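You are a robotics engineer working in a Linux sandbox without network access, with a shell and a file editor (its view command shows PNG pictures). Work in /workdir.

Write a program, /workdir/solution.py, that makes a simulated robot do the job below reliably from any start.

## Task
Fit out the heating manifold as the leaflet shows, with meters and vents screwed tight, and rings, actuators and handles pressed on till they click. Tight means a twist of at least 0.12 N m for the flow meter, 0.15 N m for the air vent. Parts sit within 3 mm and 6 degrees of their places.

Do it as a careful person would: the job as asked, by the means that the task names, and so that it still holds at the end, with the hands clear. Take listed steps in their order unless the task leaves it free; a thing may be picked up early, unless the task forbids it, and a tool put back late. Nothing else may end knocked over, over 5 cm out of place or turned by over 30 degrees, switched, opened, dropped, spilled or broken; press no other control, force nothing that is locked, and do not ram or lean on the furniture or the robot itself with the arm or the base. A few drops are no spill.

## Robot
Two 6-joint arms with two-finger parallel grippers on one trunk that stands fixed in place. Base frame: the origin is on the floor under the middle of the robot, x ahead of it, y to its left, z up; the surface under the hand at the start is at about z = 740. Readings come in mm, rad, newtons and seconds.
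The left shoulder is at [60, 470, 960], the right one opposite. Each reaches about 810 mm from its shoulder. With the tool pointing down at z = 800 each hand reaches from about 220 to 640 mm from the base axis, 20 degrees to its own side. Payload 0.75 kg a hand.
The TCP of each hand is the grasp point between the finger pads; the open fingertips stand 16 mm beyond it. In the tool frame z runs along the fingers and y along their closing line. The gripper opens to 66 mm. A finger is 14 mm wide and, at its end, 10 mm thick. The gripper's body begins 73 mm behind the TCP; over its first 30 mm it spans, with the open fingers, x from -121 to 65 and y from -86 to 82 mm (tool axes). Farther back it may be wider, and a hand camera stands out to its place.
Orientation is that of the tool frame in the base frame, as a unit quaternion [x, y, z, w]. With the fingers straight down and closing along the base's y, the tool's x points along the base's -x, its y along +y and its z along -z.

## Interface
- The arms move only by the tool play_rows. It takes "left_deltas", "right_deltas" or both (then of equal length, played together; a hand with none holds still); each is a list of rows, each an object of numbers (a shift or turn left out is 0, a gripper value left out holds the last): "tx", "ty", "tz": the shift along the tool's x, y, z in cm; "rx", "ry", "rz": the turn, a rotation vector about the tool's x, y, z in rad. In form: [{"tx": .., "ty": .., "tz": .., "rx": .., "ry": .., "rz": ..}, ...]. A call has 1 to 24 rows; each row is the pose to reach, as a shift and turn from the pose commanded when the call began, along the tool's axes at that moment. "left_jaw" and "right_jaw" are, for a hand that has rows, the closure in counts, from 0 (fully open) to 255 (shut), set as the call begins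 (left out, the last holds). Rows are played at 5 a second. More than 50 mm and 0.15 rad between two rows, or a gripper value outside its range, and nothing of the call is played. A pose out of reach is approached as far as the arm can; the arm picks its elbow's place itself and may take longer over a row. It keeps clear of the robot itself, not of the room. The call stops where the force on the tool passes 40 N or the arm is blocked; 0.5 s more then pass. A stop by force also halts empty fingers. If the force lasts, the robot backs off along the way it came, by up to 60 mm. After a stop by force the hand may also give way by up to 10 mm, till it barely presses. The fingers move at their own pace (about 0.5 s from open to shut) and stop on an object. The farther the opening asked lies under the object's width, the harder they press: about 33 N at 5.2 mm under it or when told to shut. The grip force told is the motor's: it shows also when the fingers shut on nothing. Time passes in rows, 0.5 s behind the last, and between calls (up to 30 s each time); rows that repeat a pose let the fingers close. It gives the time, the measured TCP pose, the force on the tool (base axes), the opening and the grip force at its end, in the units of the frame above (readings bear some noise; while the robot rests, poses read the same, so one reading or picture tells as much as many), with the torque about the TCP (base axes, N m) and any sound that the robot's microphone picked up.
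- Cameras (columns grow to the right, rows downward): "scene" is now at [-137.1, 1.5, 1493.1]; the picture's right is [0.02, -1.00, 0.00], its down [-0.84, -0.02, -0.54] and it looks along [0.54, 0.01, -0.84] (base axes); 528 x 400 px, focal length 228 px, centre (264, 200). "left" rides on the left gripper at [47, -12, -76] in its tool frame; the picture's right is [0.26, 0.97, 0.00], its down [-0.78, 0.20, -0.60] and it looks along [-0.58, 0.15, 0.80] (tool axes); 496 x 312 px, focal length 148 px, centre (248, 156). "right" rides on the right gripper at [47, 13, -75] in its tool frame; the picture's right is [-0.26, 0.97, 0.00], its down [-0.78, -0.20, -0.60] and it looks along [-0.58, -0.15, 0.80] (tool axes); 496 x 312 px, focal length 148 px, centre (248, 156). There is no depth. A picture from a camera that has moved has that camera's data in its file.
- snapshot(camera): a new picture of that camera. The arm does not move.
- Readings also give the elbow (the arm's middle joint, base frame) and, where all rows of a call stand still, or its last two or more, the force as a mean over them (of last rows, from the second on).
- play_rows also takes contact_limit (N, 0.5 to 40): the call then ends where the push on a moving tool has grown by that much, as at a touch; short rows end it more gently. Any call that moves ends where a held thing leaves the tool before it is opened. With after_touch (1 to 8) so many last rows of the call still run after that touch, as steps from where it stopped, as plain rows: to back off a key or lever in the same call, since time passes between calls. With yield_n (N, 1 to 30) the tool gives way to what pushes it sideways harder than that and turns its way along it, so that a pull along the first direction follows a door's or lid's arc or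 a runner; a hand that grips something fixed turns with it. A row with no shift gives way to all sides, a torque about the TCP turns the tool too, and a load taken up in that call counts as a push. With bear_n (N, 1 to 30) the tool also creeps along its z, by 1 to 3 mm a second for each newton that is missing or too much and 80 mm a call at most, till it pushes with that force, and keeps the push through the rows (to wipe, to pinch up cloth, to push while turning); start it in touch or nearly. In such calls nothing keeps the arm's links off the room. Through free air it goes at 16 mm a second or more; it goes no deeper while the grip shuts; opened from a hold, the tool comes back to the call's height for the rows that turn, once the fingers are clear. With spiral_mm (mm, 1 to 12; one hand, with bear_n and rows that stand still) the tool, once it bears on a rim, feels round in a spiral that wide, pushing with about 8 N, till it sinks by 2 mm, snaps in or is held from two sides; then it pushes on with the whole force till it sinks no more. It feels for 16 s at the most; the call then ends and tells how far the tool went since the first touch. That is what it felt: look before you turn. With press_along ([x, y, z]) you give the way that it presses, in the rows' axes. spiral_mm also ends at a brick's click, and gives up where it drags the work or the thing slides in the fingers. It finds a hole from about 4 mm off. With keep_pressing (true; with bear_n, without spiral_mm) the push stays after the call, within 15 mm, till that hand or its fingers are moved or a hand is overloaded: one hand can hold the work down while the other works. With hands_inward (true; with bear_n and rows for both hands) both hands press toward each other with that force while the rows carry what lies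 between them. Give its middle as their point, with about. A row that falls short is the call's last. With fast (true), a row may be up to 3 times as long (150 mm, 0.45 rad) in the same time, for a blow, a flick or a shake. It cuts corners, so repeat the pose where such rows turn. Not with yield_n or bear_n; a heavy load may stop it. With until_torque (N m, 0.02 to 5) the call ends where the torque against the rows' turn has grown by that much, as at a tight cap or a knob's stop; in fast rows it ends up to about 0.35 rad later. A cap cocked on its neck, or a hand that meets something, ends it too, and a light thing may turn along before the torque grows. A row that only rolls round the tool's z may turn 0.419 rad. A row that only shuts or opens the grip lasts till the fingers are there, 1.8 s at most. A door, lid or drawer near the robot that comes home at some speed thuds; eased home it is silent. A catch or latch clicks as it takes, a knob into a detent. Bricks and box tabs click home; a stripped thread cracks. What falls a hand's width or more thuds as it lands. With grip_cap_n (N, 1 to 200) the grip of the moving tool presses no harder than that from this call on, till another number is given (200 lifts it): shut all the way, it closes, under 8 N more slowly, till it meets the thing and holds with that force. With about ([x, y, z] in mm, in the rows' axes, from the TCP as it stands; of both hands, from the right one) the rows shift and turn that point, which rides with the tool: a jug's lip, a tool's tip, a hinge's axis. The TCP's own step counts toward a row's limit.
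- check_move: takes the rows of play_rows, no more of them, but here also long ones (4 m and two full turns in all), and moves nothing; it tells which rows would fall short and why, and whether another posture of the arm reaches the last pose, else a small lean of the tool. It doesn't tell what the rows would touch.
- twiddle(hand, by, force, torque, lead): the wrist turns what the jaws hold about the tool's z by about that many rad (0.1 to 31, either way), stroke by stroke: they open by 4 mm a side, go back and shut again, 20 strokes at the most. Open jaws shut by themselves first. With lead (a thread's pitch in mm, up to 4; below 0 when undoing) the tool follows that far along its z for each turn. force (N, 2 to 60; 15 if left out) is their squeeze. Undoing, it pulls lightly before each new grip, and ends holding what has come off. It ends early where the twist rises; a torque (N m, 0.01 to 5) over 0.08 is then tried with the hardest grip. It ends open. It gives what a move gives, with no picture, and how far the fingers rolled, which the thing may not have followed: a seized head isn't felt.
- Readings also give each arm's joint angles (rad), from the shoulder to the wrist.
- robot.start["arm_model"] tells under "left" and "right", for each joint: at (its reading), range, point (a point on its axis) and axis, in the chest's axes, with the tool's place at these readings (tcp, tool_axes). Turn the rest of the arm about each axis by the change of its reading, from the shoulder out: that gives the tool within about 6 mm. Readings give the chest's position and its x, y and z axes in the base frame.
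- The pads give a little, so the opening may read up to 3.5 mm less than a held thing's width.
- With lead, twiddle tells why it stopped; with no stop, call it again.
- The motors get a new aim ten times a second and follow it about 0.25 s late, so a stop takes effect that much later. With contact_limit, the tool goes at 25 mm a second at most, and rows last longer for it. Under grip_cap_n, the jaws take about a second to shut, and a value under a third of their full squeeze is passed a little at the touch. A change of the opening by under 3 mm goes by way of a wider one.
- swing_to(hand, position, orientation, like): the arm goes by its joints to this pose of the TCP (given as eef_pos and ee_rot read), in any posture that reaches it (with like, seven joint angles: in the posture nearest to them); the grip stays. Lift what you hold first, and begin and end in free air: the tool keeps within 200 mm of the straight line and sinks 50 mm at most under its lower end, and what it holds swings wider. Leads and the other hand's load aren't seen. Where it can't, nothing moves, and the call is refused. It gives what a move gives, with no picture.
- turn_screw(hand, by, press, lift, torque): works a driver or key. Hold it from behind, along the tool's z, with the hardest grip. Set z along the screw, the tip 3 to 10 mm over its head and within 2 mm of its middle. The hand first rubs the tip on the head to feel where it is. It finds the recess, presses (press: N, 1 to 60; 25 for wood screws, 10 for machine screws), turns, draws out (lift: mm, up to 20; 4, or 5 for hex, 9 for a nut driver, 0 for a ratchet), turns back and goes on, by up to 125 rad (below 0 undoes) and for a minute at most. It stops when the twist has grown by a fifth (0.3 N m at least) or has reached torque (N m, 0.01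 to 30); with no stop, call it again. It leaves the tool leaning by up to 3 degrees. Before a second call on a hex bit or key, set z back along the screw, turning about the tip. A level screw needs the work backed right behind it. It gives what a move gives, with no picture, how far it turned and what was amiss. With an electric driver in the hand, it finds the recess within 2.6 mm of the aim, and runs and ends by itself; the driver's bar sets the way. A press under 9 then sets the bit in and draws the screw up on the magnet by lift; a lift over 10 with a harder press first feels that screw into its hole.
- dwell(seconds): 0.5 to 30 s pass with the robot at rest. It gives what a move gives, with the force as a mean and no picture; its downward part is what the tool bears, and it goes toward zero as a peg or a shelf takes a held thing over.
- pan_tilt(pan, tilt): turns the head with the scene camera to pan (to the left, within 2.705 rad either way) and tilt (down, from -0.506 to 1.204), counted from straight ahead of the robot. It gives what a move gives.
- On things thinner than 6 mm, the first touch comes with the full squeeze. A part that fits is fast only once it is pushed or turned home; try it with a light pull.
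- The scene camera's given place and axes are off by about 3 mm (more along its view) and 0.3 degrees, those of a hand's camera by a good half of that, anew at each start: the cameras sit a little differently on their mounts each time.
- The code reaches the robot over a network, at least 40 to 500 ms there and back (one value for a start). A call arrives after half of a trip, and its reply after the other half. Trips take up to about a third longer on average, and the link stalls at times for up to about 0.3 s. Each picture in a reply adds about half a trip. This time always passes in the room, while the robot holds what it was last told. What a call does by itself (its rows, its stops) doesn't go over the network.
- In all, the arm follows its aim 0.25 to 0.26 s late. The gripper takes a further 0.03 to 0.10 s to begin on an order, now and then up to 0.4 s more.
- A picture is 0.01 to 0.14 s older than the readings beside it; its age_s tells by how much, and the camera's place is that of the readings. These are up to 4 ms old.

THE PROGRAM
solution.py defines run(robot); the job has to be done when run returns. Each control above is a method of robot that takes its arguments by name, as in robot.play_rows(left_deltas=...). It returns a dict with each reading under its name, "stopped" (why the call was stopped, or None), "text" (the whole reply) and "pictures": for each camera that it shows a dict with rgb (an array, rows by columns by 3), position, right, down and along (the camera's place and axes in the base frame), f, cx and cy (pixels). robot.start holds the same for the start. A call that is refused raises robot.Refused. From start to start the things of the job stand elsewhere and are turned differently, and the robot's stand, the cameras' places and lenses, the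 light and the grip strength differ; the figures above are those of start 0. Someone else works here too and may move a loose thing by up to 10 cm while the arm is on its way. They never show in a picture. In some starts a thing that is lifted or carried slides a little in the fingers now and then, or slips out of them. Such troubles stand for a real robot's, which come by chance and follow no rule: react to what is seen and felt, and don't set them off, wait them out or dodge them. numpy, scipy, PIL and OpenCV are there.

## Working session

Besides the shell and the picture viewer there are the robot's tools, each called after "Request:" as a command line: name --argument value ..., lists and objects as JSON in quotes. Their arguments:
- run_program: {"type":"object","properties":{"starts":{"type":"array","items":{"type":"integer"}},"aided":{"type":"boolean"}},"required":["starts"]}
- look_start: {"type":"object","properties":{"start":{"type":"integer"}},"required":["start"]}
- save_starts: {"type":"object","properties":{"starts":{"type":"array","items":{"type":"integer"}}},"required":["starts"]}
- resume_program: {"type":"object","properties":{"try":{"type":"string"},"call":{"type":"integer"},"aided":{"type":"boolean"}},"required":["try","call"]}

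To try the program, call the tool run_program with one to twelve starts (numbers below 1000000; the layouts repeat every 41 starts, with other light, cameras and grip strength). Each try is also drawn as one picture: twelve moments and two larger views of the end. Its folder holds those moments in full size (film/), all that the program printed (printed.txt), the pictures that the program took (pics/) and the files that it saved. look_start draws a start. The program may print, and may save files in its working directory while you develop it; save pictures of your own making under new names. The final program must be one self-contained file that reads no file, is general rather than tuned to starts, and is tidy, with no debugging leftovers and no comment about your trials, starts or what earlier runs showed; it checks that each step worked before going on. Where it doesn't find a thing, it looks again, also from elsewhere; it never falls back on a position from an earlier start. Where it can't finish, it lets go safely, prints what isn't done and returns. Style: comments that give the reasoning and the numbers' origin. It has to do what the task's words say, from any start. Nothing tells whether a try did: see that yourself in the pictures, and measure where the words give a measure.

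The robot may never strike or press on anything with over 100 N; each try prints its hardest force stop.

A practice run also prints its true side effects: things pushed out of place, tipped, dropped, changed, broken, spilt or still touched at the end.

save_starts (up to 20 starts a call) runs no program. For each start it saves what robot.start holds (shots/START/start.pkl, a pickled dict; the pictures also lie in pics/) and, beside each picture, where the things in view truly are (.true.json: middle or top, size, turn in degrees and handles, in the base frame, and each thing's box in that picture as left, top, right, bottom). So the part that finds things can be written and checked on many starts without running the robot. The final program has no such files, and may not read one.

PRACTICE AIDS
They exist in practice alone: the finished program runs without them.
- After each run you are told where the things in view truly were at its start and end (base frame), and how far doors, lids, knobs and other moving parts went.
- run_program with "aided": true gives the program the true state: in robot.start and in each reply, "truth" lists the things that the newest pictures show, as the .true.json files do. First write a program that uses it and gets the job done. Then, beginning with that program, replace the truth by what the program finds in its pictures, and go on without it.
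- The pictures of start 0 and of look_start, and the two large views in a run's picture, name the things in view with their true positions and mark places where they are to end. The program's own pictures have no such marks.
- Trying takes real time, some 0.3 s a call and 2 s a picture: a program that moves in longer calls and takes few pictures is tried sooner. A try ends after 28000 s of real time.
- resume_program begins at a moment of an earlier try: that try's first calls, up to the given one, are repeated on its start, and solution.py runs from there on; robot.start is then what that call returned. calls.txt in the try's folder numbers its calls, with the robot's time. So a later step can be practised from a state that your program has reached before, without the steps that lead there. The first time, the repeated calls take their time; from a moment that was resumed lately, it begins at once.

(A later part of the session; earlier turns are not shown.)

Request:
run_program --starts '[180,173,175,179,270,269,273,167,168,169,171,172]' --aided true

```text
start 180: the program ran to its end; ended at 2511 s after 973 calls; force stops 0; side effects: none; picture: runs/033_start180/film.png
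truly, at the start (base frame, mm): valve insert middle [397.0, 90.0, 769.0], turned 15.0 degrees; valve insert middle [564.0, -9.0, 769.0], turned -41.0 degrees; valve insert middle [609.0, 136.0, 755.0], turned 110.0 degrees; dial thermometer middle [419.0, -50.0, 771.0], turned 30.0 degrees; inlet cap middle [408.0, 27.0, 764.0], turned -42.0 degrees; dial thermometer middle [523.0, -79.0, 771.0], turned -166.0 degrees; inlet cap middle [399.0, -122.0, 764.0], turned -160.0 degrees; flow meter middle [482.0, 243.0, 776.0], turned -173.0 degrees; lock ring middle [536.0, 253.0, 746.0], turned 98.0 degrees; valve actuator middle [287.0, 196.0, 760.0], turned 89.0 degrees; flow meter middle [353.0, 18.0, 790.0], turned -2.0 degrees; lock ring middle [302.0, -93.0, 746.0], turned -123.0 degrees; valve actuator middle [396.0, 280.0, 760.0], turned -176.0 degrees; flow meter middle [317.0, -143.0, 776.0], turned -137.0 degrees; lock ring middle [469.0, 35.0, 760.0], turned 38.0 degrees; valve actuator middle [644.0, 215.0, 766.0], turned 156.0 degrees
truly, at the end (base frame, mm): valve insert middle [399.0, 97.0, 769.0], turned 12.0 degrees; valve insert middle [373.0, 231.0, 752.0], turned 37.0 degrees; valve insert middle [301.0, 274.0, 751.0], turned -7.0 degrees; dial thermometer middle [413.0, 148.0, 778.0], turned 137.0 degrees; inlet cap middle [568.0, -661.0, 762.0], turned 68.0 degrees; dial thermometer middle [451.0, 85.0, 771.0], turned 134.0 degrees; inlet cap middle [380.0, -100.0, 773.0], turned -115.0 degrees; flow meter middle [470.0, 232.0, 750.0], turned 92.0 degrees; lock ring middle [536.0, 253.0, 746.0], turned 98.0 degrees; valve actuator middle [286.0, 233.0, 760.0], turned -85.0 degrees; flow meter middle [349.0, 191.0, 764.0], turned -167.0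 degrees; lock ring middle [569.0, -3.0, 760.0], turned -85.0 degrees; valve actuator middle [286.0, 122.0, 760.0], turned 160.0 degrees; flow meter middle [317.0, -143.0, 776.0], turned -137.0 degrees; lock ring middle [469.0, 35.0, 760.0], turned 38.0 degrees; valve actuator middle [308.0, 80.0, 770.0], turned 114.0 degrees
truly, parts that move: brown site box right inner wall turns from 90 (shut) to 0 (open) degrees: 0 at the start, 0 to 0 on the way, 0 at the end; brown site box right front ear turns from 90 (shut) to 0 (open) degrees: -0 at the start, -0 to -0 on the way, -0 at the end; brown site box right wall top turns from 90 (shut) to 0 (open) degrees: 0 at the start, 0 to 0 on the way, 0 at the end; brown site box right outer wall turns from 90 (shut) to 0 (open) degrees: 0 at the start, 0 to 0 on the way, 0 at the end; brown site box right back ear turns from 90 (shut) to 0 (open) degrees: 0 at the start, 0 to 0 on the way, 0 at the end; brown site box front wall turns from 90 (shut) to 0 (open) degrees: 0 at the start, 0 to 0 on the way, 0 at the end; brown site box back wall turns from 90 (shut) to 0 (open) degrees: -0 at the start, -0 to -0 on the way, -0 at the end; brown site box right lid wing turns from 90 (shut) to 0 (open) degrees: 0 at the start, 0 to 0 on the way, 0 at the end

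start 173: the program ran to its end; ended at 2062 s after 968 calls; force stops 1, the hardest at 52 N; side effects: none; picture: runs/033_start173/film.png
truly, at the start (base frame, mm): valve insert middle [309.0, 287.0, 755.0], turned -54.0 degrees; valve insert middle [296.0, 45.0, 755.0], turned -162.0 degrees; valve insert middle [623.0, 282.0, 755.0], turned 136.0 degrees; dial thermometer middle [640.0, 353.0, 757.0], turned -25.0 degrees; inlet cap middle [383.0, 307.0, 764.0], turned 38.0 degrees; dial thermometer middle [488.0, 1.0, 757.0], turned -74.0 degrees; inlet cap middle [335.0, -5.0, 750.0], turned -93.0 degrees; flow meter middle [391.0, 83.0, 790.0], turned 59.0 degrees; lock ring middle [295.0, 196.0, 746.0], turned 109.0 degrees; valve actuator middle [433.0, 413.0, 760.0], turned 87.0 degrees; flow meter middle [296.0, 91.0, 776.0], turned -165.0 degrees; lock ring middle [536.0, 376.0, 754.0], turned 137.0 degrees; valve actuator middle [564.0, -2.0, 766.0], turned -4.0 degrees; flow meter middle [613.0, 237.0, 776.0], turned -177.0 degrees; lock ring middle [381.0, 203.0, 760.0], turned -177.0 degrees; valve actuator middle [514.0, 127.0, 780.0], turned -76.0 degrees
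truly, at the end (base frame, mm): valve insert middle [437.0, -4.0, 752.0], turned -132.0 degrees; valve insert middle [504.0, 192.0, 765.0], turned -125.0 degrees; valve insert middle [524.0, 331.0, 766.0], turned -44.0 degrees; dial thermometer middle [640.0, 222.0, 753.0], turned -18.0 degrees; inlet cap middle [457.0, 50.0, 764.0], turned -138.0 degrees; dial thermometer middle [478.0, -71.0, 757.0], turned 59.0 degrees; inlet cap middle [542.0, 89.0, 764.0], turned -122.0 degrees; flow meter middle [346.0, 247.0, 764.0], turned -71.0 degrees; lock ring middle [295.0, 196.0, 746.0], turned 109.0 degrees; valve actuator middle [376.0, 423.0, 766.0], turned -37.0 degrees; flow meter middle [299.0, 94.0, 750.0], turned -174.0 degrees; lock ring middle [470.0, 304.0, 760.0], turned -89.0 degrees; valve actuator middle [564.0, -2.0, 766.0], turned -4.0 degrees; flow meter middle [569.0, 271.0, 764.0], turned 161.0 degrees; lock ring middle [424.0, 375.0, 754.0], turned -101.0 degrees; valve actuator middle [517.0, 39.0, 780.0], turned 95.0 degrees
truly, parts that move: brown site box right inner wall turns from 90 (shut) to 0 (open) degrees: 0 at the start, 0 to 0 on the way, 0 at the end; brown site box right front ear turns from 90 (shut) to 0 (open) degrees: -0 at the start, -0 to -0 on the way, -0 at the end; brown site box right back ear turns from 90 (shut) to 0 (open) degrees: 0 at the start, 0 to 0 on the way, 0 at the end; brown site box right outer wall turns from 90 (shut) to 0 (open) degrees: 0 at the start, 0 to 0 on the way, 0 at the end; brown site box right lid wing turns from 90 (shut) to 0 (open) degrees: 0 at the start, 0 to 0 on the way, 0 at the end; brown site box right wall top turns from 90 (shut) to 0 (open) degrees: 0 at the start, 0 to 0 on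 the way, 0 at the end

start 175: the program ran to its end; ended at 2029 s after 954 calls; force stops 0; side effects: none; picture: runs/033_start175/film.png
truly, at the start (base frame, mm): valve insert middle [447.0, -53.0, 755.0], turned 61.0 degrees; valve insert middle [290.0, -36.0, 755.0], turned -71.0 degrees; valve insert middle [545.0, 196.0, 769.0], turned -157.0 degrees; dial thermometer middle [650.0, 285.0, 757.0], turned 106.0 degrees; inlet cap middle [341.0, -85.0, 750.0], turned -29.0 degrees; dial thermometer middle [563.0, -51.0, 757.0], turned -96.0 degrees; inlet cap middle [306.0, 35.0, 758.0], turned -91.0 degrees; flow meter middle [341.0, 226.0, 764.0], turned 89.0 degrees; lock ring middle [304.0, 180.0, 746.0], turned -139.0 degrees; valve actuator middle [581.0, 345.0, 760.0], turned -18.0 degrees; flow meter middle [636.0, 223.0, 750.0], turned 88.0 degrees; lock ring middle [380.0, 333.0, 746.0], turned 151.0 degrees; valve actuator middle [488.0, 342.0, 766.0], turned 92.0 degrees; flow meter middle [454.0, 196.0, 790.0], turned -95.0 degrees; lock ring middle [299.0, 292.0, 746.0], turned -62.0 degrees; valve actuator middle [554.0, 133.0, 780.0], turned -90.0 degrees
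truly, at the end (base frame, mm): valve insert middle [440.0, 147.0, 766.0], turned 54.0 degrees; valve insert middle [290.0, -36.0, 755.0], turned -71.0 degrees; dial thermometer middle [650.0, 285.0, 757.0], turned 106.0 degrees; dial thermometer middle [563.0, -51.0, 757.0], turned -96.0 degrees; inlet cap middle [517.0, 266.0, 773.0], turned -35.0 degrees; flow meter middle [308.0, 36.0, 759.0], turned 14.0 degrees; lock ring middle [336.0, 112.0, 760.0], turned 97.0 degrees; valve actuator middle [581.0, 344.0, 760.0], turned -18.0 degrees; flow meter middle [578.0, 229.0, 764.0], turned 113.0 degrees; lock ring middle [380.0, 333.0, 746.0], turned 151.0 degrees; valve actuator middle [516.0, 201.0, 774.0], turned 149.0 degrees; flow meter middle [453.0, 196.0, 790.0], turned -95.0 degrees; lock ring middle [456.0, 17.0, 769.0], turned -88.0 degrees; valve actuator middle [395.0, 112.0, 774.0], turned 136.0 degrees; air vent middle [532.0, 38.0, 769.0], turned -98.0 degrees; red wing handle middle [508.0, 128.0, 764.0], turned -177.0 degrees
truly, parts that move: brown site box right inner wall turns from 90 (shut) to 0 (open) degrees: 0 at the start, 0 to 0 on the way, 0 at the end; brown site box right wall top turns from 90 (shut) to 0 (open) degrees: 0 at the start, 0 to 0 on the way, 0 at the end; brown site box right outer wall turns from 90 (shut) to 0 (open) degrees: 0 at the start, 0 to 0 on the way, 0 at the end; brown site box right back ear turns from 90 (shut) to 0 (open) degrees: 0 at the start, 0 to 0 on the way, 0 at the end; brown site box front wall turns from 90 (shut) to 0 (open) degrees: 0 at the start, 0 to 0 on the way, 0 at the end; brown site box right lid wing turns from 90 (shut) to 0 (open) degrees: 0 at the start, 0 to 0 on the way,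 0 at the end; brown site box lid turns from 90 (shut) to 0 (open) degrees: -0 at the start, -0 to -0 on the way, -0 at the end; brown site box right front ear turns from 90 (shut) to 0 (open) degrees: -0 at the start, -0 to -0 on the way, -0 at the end

start 179: the program ran to its end; ended at 2363 s after 974 calls; force stops 0; side effects: none; picture: runs/033_start179/film.png
truly, at the start (base frame, mm): valve insert middle [469.0, 365.0, 755.0], turned -155.0 degrees; valve insert middle [332.0, 85.0, 769.0], turned -121.0 degrees; valve insert middle [374.0, -40.0, 755.0], turned -41.0 degrees; dial thermometer middle [475.0, 152.0, 771.0], turned 72.0 degrees; inlet cap middle [579.0, 146.0, 764.0], turned -179.0 degrees; dial thermometer middle [482.0, -70.0, 757.0], turned 79.0 degrees; inlet cap middle [319.0, -29.0, 758.0], turned -33.0 degrees; flow meter middle [349.0, 329.0, 776.0], turned -8.0 degrees; lock ring middle [390.0, 107.0, 760.0], turned -64.0 degrees; valve actuator middle [565.0, 311.0, 780.0], turned 13.0 degrees; flow meter middle [304.0, 166.0, 776.0], turned 151.0 degrees; lock ring middle [303.0, 257.0, 746.0], turned -124.0 degrees; valve actuator middle [628.0, 337.0, 766.0], turned -5.0 degrees; flow meter middle [576.0, -64.0, 776.0], turned 57.0 degrees; lock ring middle [400.0, 324.0, 754.0], turned 2.0 degrees; valve actuator middle [550.0, 372.0, 766.0], turned 7.0 degrees
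truly, at the end (base frame, mm): valve insert middle [332.0, 93.0, 766.0], turned 173.0 degrees; valve insert middle [537.0, -50.0, 752.0], turned -113.0 degrees; valve insert middle [531.0, 26.0, 766.0], turned 119.0 degrees; dial thermometer middle [475.0, 152.0, 771.0], turned 71.0 degrees; inlet cap middle [358.0, 117.0, 773.0], turned 133.0 degrees; dial thermometer middle [482.0, -70.0, 757.0], turned 79.0 degrees; inlet cap middle [362.0, 13.0, 773.0], turned -29.0 degrees; flow meter middle [349.0, 329.0, 776.0], turned -8.0 degrees; lock ring middle [350.0, 272.0, 760.0], turned 50.0 degrees; valve actuator middle [397.0, 80.0, 774.0], turned -36.0 degrees; flow meter middle [449.0, 41.0, 764.0], turned -33.0 degrees; lock ring middle [464.0, -54.0, 753.0], turned 160.0 degrees; valve actuator middle [524.0, 338.0, 769.0], turned 150.0 degrees; flow meter middle [439.0, -41.0, 756.0], turned 156.0 degrees; lock ring middle [443.0, 227.0, 768.0], turned -69.0 degrees; valve actuator middle [557.0, 377.0, 766.0], turned 11.0 degrees
truly, parts that move: brown site box right inner wall turns from 90 (shut) to 0 (open) degrees: 0 at the start, 0 to 0 on the way, 0 at the end; brown site box right wall top turns from 90 (shut) to 0 (open) degrees: 0 at the start, 0 to 0 on the way, 0 at the end; brown site box right outer wall turns from 90 (shut) to 0 (open) degrees: 0 at the start, 0 to 0 on the way, 0 at the end; brown site box right back ear turns from 90 (shut) to 0 (open) degrees: 0 at the start, 0 to 0 on the way, 0 at the end; brown site box front wall turns from 90 (shut) to 0 (open) degrees: 0 at the start, 0 to 0 on the way, 0 at the end; brown site box right lid wing turns from 90 (shut) to 0 (open) degrees: 0 at the start, 0 to 0 on the way, 0 at the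 end; brown site box lid turns from 90 (shut) to 0 (open) degrees: -0 at the start, -0 to -0 on the way, -0 at the end; brown site box tuck flap turns from 90 (shut) to 0 (open) degrees: -0 at the start, -0 to -0 on the way, -0 at the end

start 270: the program ran to its end; ended at 2201 s after 968 calls; force stops 0; side effects: none; picture: runs/033_start270/film.png
truly, at the start (base frame, mm): valve insert middle [338.0, -44.0, 755.0], turned -65.0 degrees; valve insert middle [306.0, 269.0, 755.0], turned -169.0 degrees; valve insert middle [361.0, 369.0, 755.0], turned -29.0 degrees; dial thermometer middle [559.0, 70.0, 771.0], turned -57.0 degrees; inlet cap middle [339.0, 217.0, 764.0], turned -57.0 degrees; dial thermometer middle [306.0, -18.0, 753.0], turned -125.0 degrees; inlet cap middle [450.0, 295.0, 764.0], turned -90.0 degrees; flow meter middle [608.0, 192.0, 776.0], turned 88.0 degrees; lock ring middle [297.0, 89.0, 746.0], turned 93.0 degrees; valve actuator middle [297.0, 138.0, 766.0], turned 91.0 degrees; flow meter middle [571.0, 361.0, 776.0], turned 70.0 degrees; lock ring middle [654.0, 206.0, 746.0], turned -7.0 degrees; valve actuator middle [645.0, 275.0, 766.0], turned -120.0 degrees; flow meter middle [513.0, -97.0, 750.0], turned -166.0 degrees; lock ring middle [455.0, 353.0, 746.0], turned -151.0 degrees; valve actuator middle [552.0, 294.0, 780.0], turned 136.0 degrees
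truly, at the end (base frame, mm): valve insert middle [413.0, 37.0, 765.0], turned -63.0 degrees; valve insert middle [450.0, 85.0, 772.0], turned 119.0 degrees; valve insert middle [560.0, -56.0, 755.0], turned -128.0 degrees; dial thermometer middle [879.0, 230.0, 759.0], turned 175.0 degrees; inlet cap middle [515.0, -57.0, 750.0], turned 141.0 degrees; dial thermometer middle [411.0, 73.0, 767.0], turned -61.0 degrees; inlet cap middle [381.0, 6.0, 773.0], turned 21.0 degrees; flow meter middle [608.0, 192.0, 776.0], turned 88.0 degrees; lock ring middle [479.0, 111.0, 769.0], turned 50.0 degrees; valve actuator middle [393.0, 107.0, 780.0], turned 27.0 degrees; flow meter middle [444.0, 133.0, 764.0], turned 116.0 degrees; valve actuator middle [461.0, 76.0, 774.0], turned 50.0 degrees; flow meter middle [453.0, 45.0, 764.0], turned -121.0 degrees; lock ring middle [455.0, 353.0, 746.0], turned -151.0 degrees; valve actuator middle [376.0, 202.0, 780.0], turned -129.0 degrees; air vent middle [447.0, -56.0, 773.0], turned 121.0 degrees
truly, parts that move: brown site box right inner wall turns from 90 (shut) to 0 (open) degrees: 0 at the start, 0 to 0 on the way, 0 at the end; brown site box right wall top turns from 90 (shut) to 0 (open) degrees: 0 at the start, 0 to 0 on the way, 0 at the end; brown site box right outer wall turns from 90 (shut) to 0 (open) degrees: 0 at the start, 0 to 0 on the way, 0 at the end; brown site box right back ear turns from 90 (shut) to 0 (open) degrees: 0 at the start, 0 to 0 on the way, 0 at the end; brown site box front wall turns from 90 (shut) to 0 (open) degrees: 0 at the start, 0 to 0 on the way, 0 at the end; brown site box right lid wing turns from 90 (shut) to 0 (open) degrees: 0 at the start, 0 to 0 on the way, 0 at the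 end

start 269: the program ran to its end; ended at 2071 s after 965 calls; force stops 1, the hardest at 43 N; side effects: none; picture: runs/033_start269/film.png
truly, at the start (base frame, mm): valve insert middle [660.0, 278.0, 751.0], turned 120.0 degrees; valve insert middle [409.0, 7.0, 769.0], turned 165.0 degrees; valve insert middle [351.0, -55.0, 755.0], turned 60.0 degrees; dial thermometer middle [349.0, 95.0, 771.0], turned 95.0 degrees; inlet cap middle [489.0, 357.0, 750.0], turned 67.0 degrees; dial thermometer middle [474.0, 110.0, 766.0], turned 130.0 degrees; inlet cap middle [419.0, 343.0, 750.0], turned -50.0 degrees; flow meter middle [302.0, 222.0, 776.0], turned 80.0 degrees; lock ring middle [461.0, 273.0, 760.0], turned -54.0 degrees; valve actuator middle [571.0, 348.0, 766.0], turned 165.0 degrees; flow meter middle [353.0, 209.0, 790.0], turned -103.0 degrees; lock ring middle [312.0, 7.0, 755.0], turned 0.0 degrees; valve actuator middle [660.0, 243.0, 766.0], turned -104.0 degrees; flow meter middle [486.0, -5.0, 790.0], turned 169.0 degrees; lock ring middle [421.0, -65.0, 746.0], turned -78.0 degrees; valve actuator middle [631.0, 325.0, 766.0], turned 14.0 degrees
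truly, at the end (base frame, mm): valve insert middle [420.0, 406.0, 754.0], turned -65.0 degrees; valve insert middle [469.0, -184.0, 752.0], turned -31.0 degrees; valve insert middle [342.0, -41.0, 755.0], turned 98.0 degrees; dial thermometer middle [455.0, 354.0, 757.0], turned 172.0 degrees; inlet cap middle [372.0, -34.0, 760.0], turned -19.0 degrees; dial thermometer middle [515.0, 104.0, 771.0], turned -59.0 degrees; inlet cap middle [451.0, 294.0, 764.0], turned -153.0 degrees; flow meter middle [362.0, 68.0, 764.0], turned -147.0 degrees; lock ring middle [412.0, 71.0, 760.0], turned 120.0 degrees; valve actuator middle [429.0, 109.0, 780.0], turned 143.0 degrees; flow meter middle [562.0, 38.0, 764.0], turned 119.0 degrees; lock ring middle [312.0, 7.0, 755.0], turned 0.0 degrees; valve actuator middle [332.0, 138.0, 774.0], turned -159.0 degrees; flow meter middle [603.0, 169.0, 756.0], turned -36.0 degrees; lock ring middle [421.0, -65.0, 746.0], turned -78.0 degrees; valve actuator middle [535.0, 337.0, 760.0], turned -100.0 degrees
truly, parts that move: brown site box right inner wall turns from 90 (shut) to 0 (open) degrees: 0 at the start, 0 to 0 on the way, 0 at the end; brown site box right wall top turns from 90 (shut) to 0 (open) degrees: 0 at the start, 0 to 0 on the way, 0 at the end; brown site box right outer wall turns from 90 (shut) to 0 (open) degrees: 0 at the start, 0 to 0 on the way, 0 at the end; brown site box right back ear turns from 90 (shut) to 0 (open) degrees: 0 at the start, 0 to 0 on the way, 0 at the end; brown site box front wall turns from 90 (shut) to 0 (open) degrees: 0 at the start, 0 to 0 on the way, 0 at the end

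start 273: the program ran to its end; ended at 2015 s after 958 calls; force stops 0; side effects: hm actuator0 on the floor; picture: runs/033_start273/film.png
truly, at the start (base frame, mm): valve insert middle [439.0, 203.0, 755.0], turned 129.0 degrees; valve insert middle [382.0, 198.0, 755.0], turned -26.0 degrees; valve insert middle [422.0, 95.0, 770.0], turned -121.0 degrees; dial thermometer middle [534.0, 110.0, 771.0], turned 170.0 degrees; inlet cap middle [384.0, -63.0, 764.0], turned -42.0 degrees; dial thermometer middle [498.0, -98.0, 771.0], turned 48.0 degrees; inlet cap middle [312.0, -227.0, 750.0], turned 3.0 degrees; flow meter middle [463.0, 22.0, 790.0], turned -156.0 degrees; lock ring middle [295.0, -55.0, 746.0], turned 156.0 degrees; valve actuator middle [500.0, 218.0, 766.0], turned -129.0 degrees; flow meter middle [650.0, 34.0, 776.0], turned -122.0 degrees; lock ring middle [311.0, 83.0, 755.0], turned -99.0 degrees; valve actuator middle [644.0, 138.0, 766.0], turned 97.0 degrees; flow meter middle [607.0, 40.0, 776.0], turned -81.0 degrees; lock ring middle [328.0, 212.0, 746.0], turned -32.0 degrees; valve actuator middle [529.0, -2.0, 780.0], turned -13.0 degrees
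truly, at the end (base frame, mm): valve insert middle [345.0, -34.0, 766.0], turned 139.0 degrees; valve insert middle [360.0, 135.0, 766.0], turned -164.0 degrees; valve insert middle [446.0, 103.0, 766.0], turned -20.0 degrees; dial thermometer middle [458.0, -95.0, 773.0], turned 37.0 degrees; inlet cap middle [425.0, 200.0, 750.0], turned -159.0 degrees; dial thermometer middle [529.0, -88.0, 766.0], turned 6.0 degrees; inlet cap middle [381.0, -98.0, 773.0], turned 67.0 degrees; flow meter middle [449.0, -129.0, 764.0], turned 44.0 degrees; lock ring middle [349.0, -151.0, 768.0], turned 77.0 degrees; valve actuator middle [87.0, -958.0, 20.0], turned 169.0 degrees; flow meter middle [650.0, 34.0, 776.0], turned -122.0 degrees; lock ring middle [452.0, 148.0, 769.0], turned 155.0 degrees; valve actuator middle [490.0, -99.0, 774.0], turned -178.0 degrees; flow meter middle [436.0, 210.0, 768.0], turned 130.0 degrees; lock ring middle [328.0, 212.0, 746.0], turned -32.0 degrees; valve actuator middle [606.0, -117.0, 766.0], turned 96.0 degrees
truly, parts that move: brown site box right inner wall turns from 90 (shut) to 0 (open) degrees: 0 at the start, 0 to 0 on the way, 0 at the end; brown site box right wall top turns from 90 (shut) to 0 (open) degrees: 0 at the start, 0 to 0 on the way, 0 at the end; brown site box right back ear turns from 90 (shut) to 0 (open) degrees: 0 at the start, 0 to 0 on the way, 0 at the end; brown site box right front ear turns from 90 (shut) to 0 (open) degrees: -0 at the start, -0 to -0 on the way, -0 at the end; brown site box right outer wall turns from 90 (shut) to 0 (open) degrees: 0 at the start, 0 to 0 on the way, 0 at the end; brown site box back wall turns from 90 (shut) to 0 (open) degrees: -0 at the start, -0 to -0 on the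 way, -0 at the end; brown site box right lid wing turns from 90 (shut) to 0 (open) degrees: 0 at the start, 0 to 0 on the way, 0 at the end; brown site box left front ear turns from 90 (shut) to 0 (open) degrees: -0 at the start, -0 to -0 on the way, -0 at the end

start 167: the program ran to its end; ended at 2132 s after 960 calls; force stops 0; side effects: none; picture: runs/033_start167/film.png
truly, at the start (base frame, mm): valve insert middle [275.0, 134.0, 754.0], turned -168.0 degrees; valve insert middle [304.0, 223.0, 755.0], turned 29.0 degrees; valve insert middle [301.0, 49.0, 755.0], turned -157.0 degrees; dial thermometer middle [448.0, 187.0, 771.0], turned -75.0 degrees; inlet cap middle [585.0, 335.0, 750.0], turned 75.0 degrees; dial thermometer middle [641.0, 184.0, 757.0], turned -145.0 degrees; inlet cap middle [566.0, -56.0, 750.0], turned -54.0 degrees; flow meter middle [411.0, 336.0, 776.0], turned 178.0 degrees; lock ring middle [326.0, 343.0, 746.0], turned 163.0 degrees; valve actuator middle [471.0, 339.0, 766.0], turned -138.0 degrees; flow meter middle [581.0, 16.0, 790.0], turned 98.0 degrees; lock ring middle [361.0, 183.0, 760.0], turned 151.0 degrees; valve actuator middle [377.0, 88.0, 780.0], turned -32.0 degrees; flow meter middle [303.0, -24.0, 776.0], turned -47.0 degrees; lock ring middle [448.0, -10.0, 760.0], turned -148.0 degrees; valve actuator middle [633.0, 273.0, 766.0], turned -71.0 degrees
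truly, at the end (base frame, mm): valve insert middle [275.0, 134.0, 754.0], turned -168.0 degrees; valve insert middle [427.0, -37.0, 751.0], turned 9.0 degrees; valve insert middle [472.0, 132.0, 766.0], turned 136.0 degrees; dial thermometer middle [346.0, 387.0, 757.0], turned 14.0 degrees; inlet cap middle [610.0, -113.0, 750.0], turned -157.0 degrees; dial thermometer middle [641.0, 184.0, 757.0], turned -145.0 degrees; flow meter middle [306.0, 227.0, 757.0], turned -41.0 degrees; lock ring middle [326.0, 343.0, 746.0], turned 163.0 degrees; valve actuator middle [393.0, 199.0, 774.0], turned 16.0 degrees; flow meter middle [346.0, 40.0, 764.0], turned 55.0 degrees; lock ring middle [533.0, 265.0, 760.0], turned -5.0 degrees; valve actuator middle [357.0, 127.0, 774.0], turned -68.0 degrees; flow meter middle [412.0, -55.0, 750.0], turned -146.0 degrees; lock ring middle [543.0, 156.0, 769.0], turned 1.0 degrees; valve actuator middle [521.0, 77.0, 774.0], turned -44.0 degrees; air vent middle [506.0, -183.0, 755.0], turned 87.0 degrees
truly, parts that move: brown site box right inner wall turns from 90 (shut) to 0 (open) degrees: 0 at the start, 0 to 0 on the way, 0 at the end; brown site box right wall top turns from 90 (shut) to 0 (open) degrees: 0 at the start, 0 to 0 on the way, 0 at the end; brown site box right outer wall turns from 90 (shut) to 0 (open) degrees: 0 at the start, 0 to 0 on the way, 0 at the end; brown site box right back ear turns from 90 (shut) to 0 (open) degrees: 0 at the start, 0 to 0 on the way, 0 at the end; brown site box front wall turns from 90 (shut) to 0 (open) degrees: 0 at the start, 0 to 0 on the way, 0 at the end; brown site box right lid wing turns from 90 (shut) to 0 (open) degrees: 0 at the start, 0 to 0 on the way, 0 at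 the end; brown site box lid turns from 90 (shut) to 0 (open) degrees: -0 at the start, -0 to -0 on the way, -0 at the end; brown site box tuck flap turns from 90 (shut) to 0 (open) degrees: -0 at the start, -0 to -0 on the way, -0 at the end

start 168: the program ran to its end; ended at 1981 s after 960 calls; force stops 0; side effects: none; picture: runs/033_start168/film.png
truly, at the start (base frame, mm): valve insert middle [633.0, 208.0, 755.0], turned -4.0 degrees; valve insert middle [415.0, -150.0, 755.0], turned -33.0 degrees; valve insert middle [318.0, -145.0, 755.0], turned -144.0 degrees; dial thermometer middle [600.0, 97.0, 757.0], turned -62.0 degrees; inlet cap middle [538.0, -142.0, 757.0], turned -82.0 degrees; dial thermometer middle [347.0, 63.0, 771.0], turned 150.0 degrees; inlet cap middle [374.0, 245.0, 750.0], turned -170.0 degrees; flow meter middle [372.0, 160.0, 790.0], turned -66.0 degrees; lock ring middle [296.0, 0.0, 746.0], turned -160.0 degrees; valve actuator middle [526.0, 2.0, 780.0], turned -72.0 degrees; flow meter middle [470.0, 120.0, 775.0], turned 76.0 degrees; lock ring middle [298.0, 261.0, 746.0], turned 41.0 degrees; valve actuator middle [581.0, 238.0, 766.0], turned 78.0 degrees; flow meter middle [432.0, 4.0, 790.0], turned 134.0 degrees; lock ring middle [479.0, 242.0, 746.0], turned -46.0 degrees; valve actuator middle [532.0, 110.0, 780.0], turned -102.0 degrees
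truly, at the end (base frame, mm): valve insert middle [510.0, 150.0, 768.0], turned -176.0 degrees; valve insert middle [414.0, -151.0, 755.0], turned -32.0 degrees; valve insert middle [423.0, 65.0, 777.0], turned -78.0 degrees; dial thermometer middle [491.0, -179.0, 753.0], turned -121.0 degrees; inlet cap middle [354.0, 28.0, 764.0], turned 101.0 degrees; dial thermometer middle [518.0, -3.0, 771.0], turned -100.0 degrees; inlet cap middle [456.0, 238.0, 759.0], turned -98.0 degrees; flow meter middle [372.0, 160.0, 790.0], turned -66.0 degrees; lock ring middle [296.0, 0.0, 746.0], turned -160.0 degrees; valve actuator middle [653.0, 6.0, 760.0], turned -14.0 degrees; flow meter middle [309.0, -77.0, 758.0], turned 62.0 degrees; lock ring middle [298.0, 261.0, 746.0], turned 41.0 degrees; valve actuator middle [524.0, -71.0, 780.0], turned 53.0 degrees; flow meter middle [370.0, 205.0, 764.0], turned 67.0 degrees; lock ring middle [480.0, 242.0, 746.0], turned -46.0 degrees; valve actuator middle [380.0, -103.0, 774.0], turned 45.0 degrees
truly, parts that move: brown site box right inner wall turns from 90 (shut) to 0 (open) degrees: 0 at the start, 0 to 0 on the way, 0 at the end; brown site box right wall top turns from 90 (shut) to 0 (open) degrees: 0 at the start, 0 to 0 on the way, 0 at the end; brown site box right outer wall turns from 90 (shut) to 0 (open) degrees: 0 at the start, 0 to 0 on the way, 0 at the end; brown site box right back ear turns from 90 (shut) to 0 (open) degrees: 0 at the start, 0 to 0 on the way, 0 at the end; brown site box front wall turns from 90 (shut) to 0 (open) degrees: 0 at the start, 0 to 0 on the way, 0 at the end; brown site box back wall turns from 90 (shut) to 0 (open) degrees: -0 at the start, -0 to -0 on the way, -0 at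 the end; brown site box right lid wing turns from 90 (shut) to 0 (open) degrees: 0 at the start, 0 to 0 on the way, 0 at the end; brown site box left front ear turns from 90 (shut) to 0 (open) degrees: -0 at the start, -0 to -0 on the way, -0 at the end

start 169: the program ran to its end; ended at 1980 s after 864 calls; force stops 0; side effects: hm cap1 is still touched; picture: runs/033_start169/film.png
truly, at the start (base frame, mm): valve insert middle [358.0, 329.0, 755.0], turned 172.0 degrees; valve insert middle [362.0, 35.0, 769.0], turned -50.0 degrees; dial thermometer middle [526.0, 54.0, 771.0], turned -78.0 degrees; inlet cap middle [408.0, 133.0, 765.0], turned -168.0 degrees; dial thermometer middle [419.0, 227.0, 771.0], turned 43.0 degrees; inlet cap middle [295.0, -99.0, 750.0], turned 155.0 degrees; flow meter middle [303.0, 253.0, 776.0], turned -99.0 degrees; lock ring middle [464.0, 308.0, 746.0], turned 76.0 degrees; valve actuator middle [553.0, 149.0, 780.0], turned -114.0 degrees; flow meter middle [651.0, 235.0, 776.0], turned 13.0 degrees; lock ring middle [293.0, 85.0, 746.0], turned 174.0 degrees; valve actuator middle [634.0, 134.0, 766.0], turned -141.0 degrees; flow meter middle [359.0, 195.0, 790.0], turned -142.0 degrees; lock ring middle [308.0, 319.0, 746.0], turned -56.0 degrees; valve actuator middle [611.0, 292.0, 766.0], turned 82.0 degrees; air vent middle [546.0, 318.0, 773.0], turned 169.0 degrees
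truly, at the end (base frame, mm): valve insert middle [358.0, 329.0, 755.0], turned 172.0 degrees; valve insert middle [493.0, -195.0, 752.0], turned 44.0 degrees; dial thermometer middle [454.0, -91.0, 791.0], turned -74.0 degrees; inlet cap middle [455.0, 51.0, 799.0], turned 141.0 degrees; dial thermometer middle [517.0, 45.0, 809.0], turned -1.0 degrees; inlet cap middle [97.0, 138.0, 65.0], turned -123.0 degrees; flow meter middle [303.0, 253.0, 776.0], turned -99.0 degrees; lock ring middle [464.0, 308.0, 746.0], turned 76.0 degrees; flow meter middle [651.0, 235.0, 776.0], turned 13.0 degrees; lock ring middle [293.0, 85.0, 746.0], turned 174.0 degrees; valve actuator middle [634.0, 134.0, 766.0], turned -141.0 degrees; flow meter middle [448.0, 91.0, 799.0], turned -124.0 degrees; lock ring middle [308.0, 319.0, 746.0], turned -56.0 degrees; valve actuator middle [611.0, 292.0, 766.0], turned 82.0 degrees; air vent middle [546.0, 318.0, 773.0], turned 169.0 degrees; red wing handle middle [331.0, -136.0, 747.0], turned 128.0 degrees
truly, parts that move: brown site box right inner wall turns from 90 (shut) to 0 (open) degrees: 0 at the start, 0 to 0 on the way, 0 at the end; brown site box right wall top turns from 90 (shut) to 0 (open) degrees: 0 at the start, 0 to 0 on the way, 0 at the end; brown site box right outer wall turns from 90 (shut) to 0 (open) degrees: 0 at the start, 0 to 0 on the way, 0 at the end; brown site box right back ear turns from 90 (shut) to 0 (open) degrees: 0 at the start, 0 to 0 on the way, 0 at the end; brown site box front wall turns from 90 (shut) to 0 (open) degrees: 0 at the start, 0 to 0 on the way, 0 at the end; brown site box right lid wing turns from 90 (shut) to 0 (open) degrees: 0 at the start, 0 to 0 on the way, 0 at the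 end; brown site box back wall turns from 90 (shut) to 0 (open) degrees: -0 at the start, -0 to -0 on the way, -0 at the end; brown site box right front ear turns from 90 (shut) to 0 (open) degrees: -0 at the start, -0 to -0 on the way, -0 at the end

start 171: the program ran to its end; ended at 2087 s after 971 calls; force stops 0; side effects: none; picture: runs/033_start171/film.png
truly, at the start (base frame, mm): valve insert middle [418.0, 92.0, 769.0], turned -52.0 degrees; valve insert middle [532.0, 12.0, 769.0], turned -42.0 degrees; dial thermometer middle [603.0, 239.0, 757.0], turned 6.0 degrees; inlet cap middle [573.0, 178.0, 750.0], turned 4.0 degrees; dial thermometer middle [473.0, 181.0, 771.0], turned -130.0 degrees; inlet cap middle [358.0, -112.0, 750.0], turned 105.0 degrees; flow meter middle [264.0, 279.0, 776.0], turned 140.0 degrees; lock ring middle [320.0, 329.0, 746.0], turned -178.0 degrees; valve actuator middle [413.0, 316.0, 766.0], turned 65.0 degrees; flow meter middle [243.0, 123.0, 776.0], turned -105.0 degrees; lock ring middle [300.0, 83.0, 760.0], turned -3.0 degrees; valve actuator middle [489.0, 255.0, 780.0], turned -9.0 degrees; flow meter middle [441.0, 60.0, 764.0], turned -121.0 degrees; lock ring middle [358.0, 68.0, 760.0], turned -163.0 degrees; valve actuator middle [516.0, 104.0, 780.0], turned -50.0 degrees; air vent middle [540.0, 315.0, 773.0], turned 46.0 degrees
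truly, at the end (base frame, mm): valve insert middle [315.0, 163.0, 766.0], turned 89.0 degrees; valve insert middle [595.0, 114.0, 755.0], turned -178.0 degrees; valve insert middle [505.0, 337.0, 750.0], turned 115.0 degrees; dial thermometer middle [437.0, 6.0, 773.0], turned 98.0 degrees; inlet cap middle [499.0, 57.0, 764.0], turned 5.0 degrees; dial thermometer middle [400.0, 288.0, 763.0], turned -162.0 degrees; inlet cap middle [380.0, -166.0, 750.0], turned 113.0 degrees; flow meter middle [376.0, 23.0, 764.0], turned -51.0 degrees; lock ring middle [320.0, 69.0, 760.0], turned 85.0 degrees; valve actuator middle [410.0, 193.0, 774.0], turned 148.0 degrees; flow meter middle [319.0, 296.0, 750.0], turned -64.0 degrees; lock ring middle [825.0, 246.0, 755.0], turned -167.0 degrees; valve actuator middle [315.0, 116.0, 774.0], turned 140.0 degrees; flow meter middle [440.0, 60.0, 764.0], turned -121.0 degrees; lock ring middle [362.0, -97.0, 746.0], turned 17.0 degrees; valve actuator middle [497.0, 108.0, 774.0], turned 60.0 degrees
truly, parts that move: brown site box right inner wall turns from 90 (shut) to 0 (open) degrees: 0 at the start, 0 to 0 on the way, 0 at the end; brown site box right outer wall turns from 90 (shut) to 0 (open) degrees: 0 at the start, 0 to 0 on the way, 0 at the end; brown site box right front ear turns from 90 (shut) to 0 (open) degrees: -0 at the start, -0 to -0 on the way, -0 at the end; brown site box right back ear turns from 90 (shut) to 0 (open) degrees: 0 at the start, 0 to 0 on the way, 0 at the end; brown site box right lid wing turns from 90 (shut) to 0 (open) degrees: 0 at the start, 0 to 0 on the way, 0 at the end; brown site box front wall turns from 90 (shut) to 0 (open) degrees: 0 at the start, 0 to 0 on the way,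 0 at the end; brown site box lid turns from 90 (shut) to 0 (open) degrees: -0 at the start, -0 to -0 on the way, -0 at the end; brown site box right wall top turns from 90 (shut) to 0 (open) degrees: 0 at the start, 0 to 0 on the way, 0 at the end

start 172: the program ran to its end; ended at 2132 s after 968 calls; force stops 0; side effects: hm meter2 on the floor; picture: runs/033_start172/film.png
truly, at the start (base frame, mm): valve insert middle [545.0, 64.0, 769.0], turned 71.0 degrees; valve insert middle [431.0, 83.0, 769.0], turned 88.0 degrees; valve insert middle [495.0, 75.0, 769.0], turned 52.0 degrees; dial thermometer middle [418.0, 306.0, 757.0], turned 90.0 degrees; inlet cap middle [366.0, -100.0, 750.0], turned 161.0 degrees; dial thermometer middle [389.0, 136.0, 771.0], turned 116.0 degrees; inlet cap middle [494.0, -10.0, 764.0], turned 50.0 degrees; flow meter middle [364.0, 311.0, 776.0], turned 178.0 degrees; lock ring middle [490.0, 274.0, 755.0], turned -86.0 degrees; valve actuator middle [629.0, 322.0, 760.0], turned -180.0 degrees; flow meter middle [431.0, -2.0, 790.0], turned -28.0 degrees; lock ring middle [409.0, 207.0, 760.0], turned 82.0 degrees; valve actuator middle [664.0, 160.0, 766.0], turned 167.0 degrees; flow meter middle [351.0, -7.0, 776.0], turned 107.0 degrees; lock ring middle [599.0, 222.0, 760.0], turned 166.0 degrees; valve actuator middle [547.0, -132.0, 760.0], turned 7.0 degrees
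truly, at the end (base frame, mm): valve insert middle [710.0, 79.0, 750.0], turned 160.0 degrees; valve insert middle [446.0, 99.0, 765.0], turned 69.0 degrees; valve insert middle [431.0, 283.0, 751.0], turned -25.0 degrees; dial thermometer middle [458.0, 66.0, 771.0], turned -17.0 degrees; inlet cap middle [660.0, -69.0, 750.0], turned -32.0 degrees; dial thermometer middle [596.0, 107.0, 771.0], turned 137.0 degrees; inlet cap middle [383.0, 197.0, 773.0], turned -160.0 degrees; flow meter middle [408.0, 234.0, 764.0], turned -95.0 degrees; lock ring middle [399.0, 301.0, 746.0], turned 132.0 degrees; valve actuator middle [559.0, 17.0, 774.0], turned 120.0 degrees; flow meter middle [473.0, 296.0, 750.0], turned 143.0 degrees; lock ring middle [414.0, 208.0, 760.0], turned 86.0 degrees; valve actuator middle [420.0, -51.0, 774.0], turned 96.0 degrees; lock ring middle [389.0, -23.0, 769.0], turned -150.0 degrees; valve actuator middle [547.0, -132.0, 760.0], turned 7.0 degrees; air vent middle [386.0, 142.0, 769.0], turned -26.0 degrees
truly, parts that move: brown site box right inner wall turns from 90 (shut) to 0 (open) degrees: 0 at the start, 0 to 0 on the way, 0 at the end; brown site box right wall top turns from 90 (shut) to 0 (open) degrees: 0 at the start, 0 to 0 on the way, 0 at the end; brown site box right front ear turns from 90 (shut) to 0 (open) degrees: -0 at the start, -0 to -0 on the way, -0 at the end; brown site box right outer wall turns from 90 (shut) to 0 (open) degrees: 0 at the start, 0 to 0 on the way, 0 at the end; brown site box front wall turns from 90 (shut) to 0 (open) degrees: 0 at the start, 0 to 0 on the way, 0 at the end; brown site box right back ear turns from 90 (shut) to 0 (open) degrees: 0 at the start, 0 to 0 on the way,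 0 at the end; brown site box back wall turns from 90 (shut) to 0 (open) degrees: -0 at the start, -0 to -0 on the way, -0 at the end; brown site box right lid wing turns from 90 (shut) to 0 (open) degrees: 0 at the start, 0 to 0 on the way, 0 at the end
```

```bash
cd /workdir; tail -n 2 ml/d2.log; ls -la ml/d2.pkl; for r in runs/033_*; do echo -n "${r:13} "; awk '/shuffle/{exit} /goes for the inlet cap/{printf "%s",substr($0,index($0,"the left")?index($0,"the left")+4:index($0,"the right")+4,1)} / over, tilt/{printf "o"} /DONE/{printf "D "} /stuck/{printf "(stuck)"} /sit in/{printf "(sit)"} /no room|otherwise|closed to|met some|slipped|isn.t/{printf "!"}' $r/log.txt; echo "  $(grep -c ' lies ' $r/log.txt) $(grep -c Traceback $r/log.txt) oor $(grep -c 'out of reach' $r/calls.log)"; done; tail -n 12 runs/033_start169/log.txt | cut -c1-200
```

```text
24000 1976 heat 0.886 fp 1.065 |R 3.4% 1.93 6.9 14.9 |S 6.4% 2.34 8.7 29.7 |M 6.7% 2.53 10.6 0.0  VAL heat 0.837 fp 1.120 |R 3.6% 2.09 7.2 15.8 |S 4.4% 2.18 8.8 25.6 |M 7.5% 2.69 10.2 0.0
25000 2039 heat 0.890 fp 1.067 |R 3.9% 1.98 7.1 14.9 |S 4.9% 2.28 8.5 29.0 |M 6.7% 2.58 10.6 0.0  VAL heat 0.792 fp 0.924 |R 2.8% 2.07 6.9 15.5 |S 4.1% 2.23 8.9 25.5 |M 9.1% 2.70 10.4 0.0
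-rw-r--r-- 1 agent agent 1011645 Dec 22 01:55 ml/d2.pkl
t167 loD rrrl!lr!roD   23 0 oor 0
t168 rro(stuck)o(stuck)roD lrrro(stuck)oD   22 0 oor 0
t169 lrrooo(stuck)ooo(stuck)rooo(stuck)rl!r!  0 1 oor 0
t171 lloD r!  25 0 oor 0
t172 rroD loD   24 0 oor 0
t173 loD l!loD   27 0 oor 0
t175 roD l!looo(stuck)ooo(stuck)looo(stuck)ooo(stuck)r  21 0 oor 0
t179 loD loD   24 0 oor 2
t180 rrrrr!roD   18 0 oor 0
t269 loD loD   24 0 oor 0
t270 loD loD   28 0 oor 0
t273 roD roD   26 0 oor 0
    ~~~~~~~~~~~~^^
  File "/workdir/src/i_job.py", line 141, in recover
    self.survey(calibrating=False)
    ~~~~~~~~~~~^^^^^^^^^^^^^^^^^^^
  File "/workdir/devrun.py", line 71, in survey
    super().survey(calibrating); sc=s.scene; pickle.dump([(a.shoulder,a.mount,a.unknowns) for a in s.arms],open('cal.pkl','wb'))
    ~~~~~~~~~~~~~~^^^^^^^^^^^^^
  File "/workdir/src/i_job.py", line 61, in survey
    raise NotFound("the manifold and the board were not found")
i_job.NotFound: the manifold and the board were not found

[864 p283 t1980 c93] END real 1324 s; not done: ['flow meter on the red bar at 50', 'flow meter on the red bar at 0']
```

```bash
cd /workdir; tail -3 ml/d2.log; ps aux | grep -E "python" | grep -v grep | head; wc -l src/*.py; ls; ls ml; df -h . | tail -1
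```

```text
24000 1976 heat 0.886 fp 1.065 |R 3.4% 1.93 6.9 14.9 |S 6.4% 2.34 8.7 29.7 |M 6.7% 2.53 10.6 0.0  VAL heat 0.837 fp 1.120 |R 3.6% 2.09 7.2 15.8 |S 4.4% 2.18 8.8 25.6 |M 7.5% 2.69 10.2 0.0
25000 2039 heat 0.890 fp 1.067 |R 3.9% 1.98 7.1 14.9 |S 4.9% 2.28 8.5 29.0 |M 6.7% 2.58 10.6 0.0  VAL heat 0.792 fp 0.924 |R 2.8% 2.07 6.9 15.5 |S 4.1% 2.23 8.9 25.5 |M 9.1% 2.70 10.4 0.0
26000 2102 heat 0.899 fp 1.070 |R 3.7% 1.94 6.9 14.7 |S 4.6% 2.32 8.4 30.8 |M 7.3% 2.52 10.6 0.0  VAL heat 0.825 fp 1.092 |R 2.3% 2.04 6.8 15.4 |S 4.1% 2.17 8.7 25.7 |M 8.2% 2.67 10.1 0.0
   109 src/a_base.py
   310 src/b_arm.py
   107 src/c_calib.py
   129 src/d_kit.py
   164 src/e_net.py
   336 src/f_scene.py
   401 src/g_plan.py
   523 src/h_work.py
   200 src/i_job.py
  2279 total
F0.pkl
G0.pkl
__pycache__
collect.py
data
dataA.py
dev.py
devrun.py
e1.py
e2.py
e3.py
ed.py
ex.py
exp_stick.py
fixes.py
gauge.py
jobs1.sh
lg.py
ml
mont.py
o.png
old
pics
plans.pkl
runlib.py
runs
shots
show.sh
solution.py
src
src_v1
src_v27
src_v31
start0
stats.py
stub_dev.py
t10.py
t11.py
t12.py
t13.py
t14.py
t15.py
t16.py
t17.py
t18.py
t19.py
t30.py
t31.py
t32.py
t33.py
t34.py
t35.py
t36.py
t37.py
t4.py
t40.py
t41.py
t42.py
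t43.py
t44.py
t45.py
t46.py
t47.py
t48.py
t49.py
t5.py
t50.py
t51.py
t52.py
t53.py
t54.py
t55.py
t56.py
t6.py
t60.py
t61.py
t62.py
t63.py
t64.py
t65.py
t66.py
t67.py
t7.py
t8.py
t9.py
tplan.py
v
vis.py
D.pkl
D_v1.pkl
F.pkl
F_v1.pkl
build.py
chain.sh
cmp.py
common.py
d1.log
d1.pkl
d2.log
d2.pkl
det.py
diag.py
f1.log
f1.pkl
f2.log
f2.pkl
f2tmp.pkl
fine.py
g1.log
g2.log
gen.py
hn.py
masks.pkl
net.py
prof.py
real.py
render.py
set
show.py
t1.log
train_old.py
w1.pkl
/dev/vda        252G   11G   72G  13% /
```

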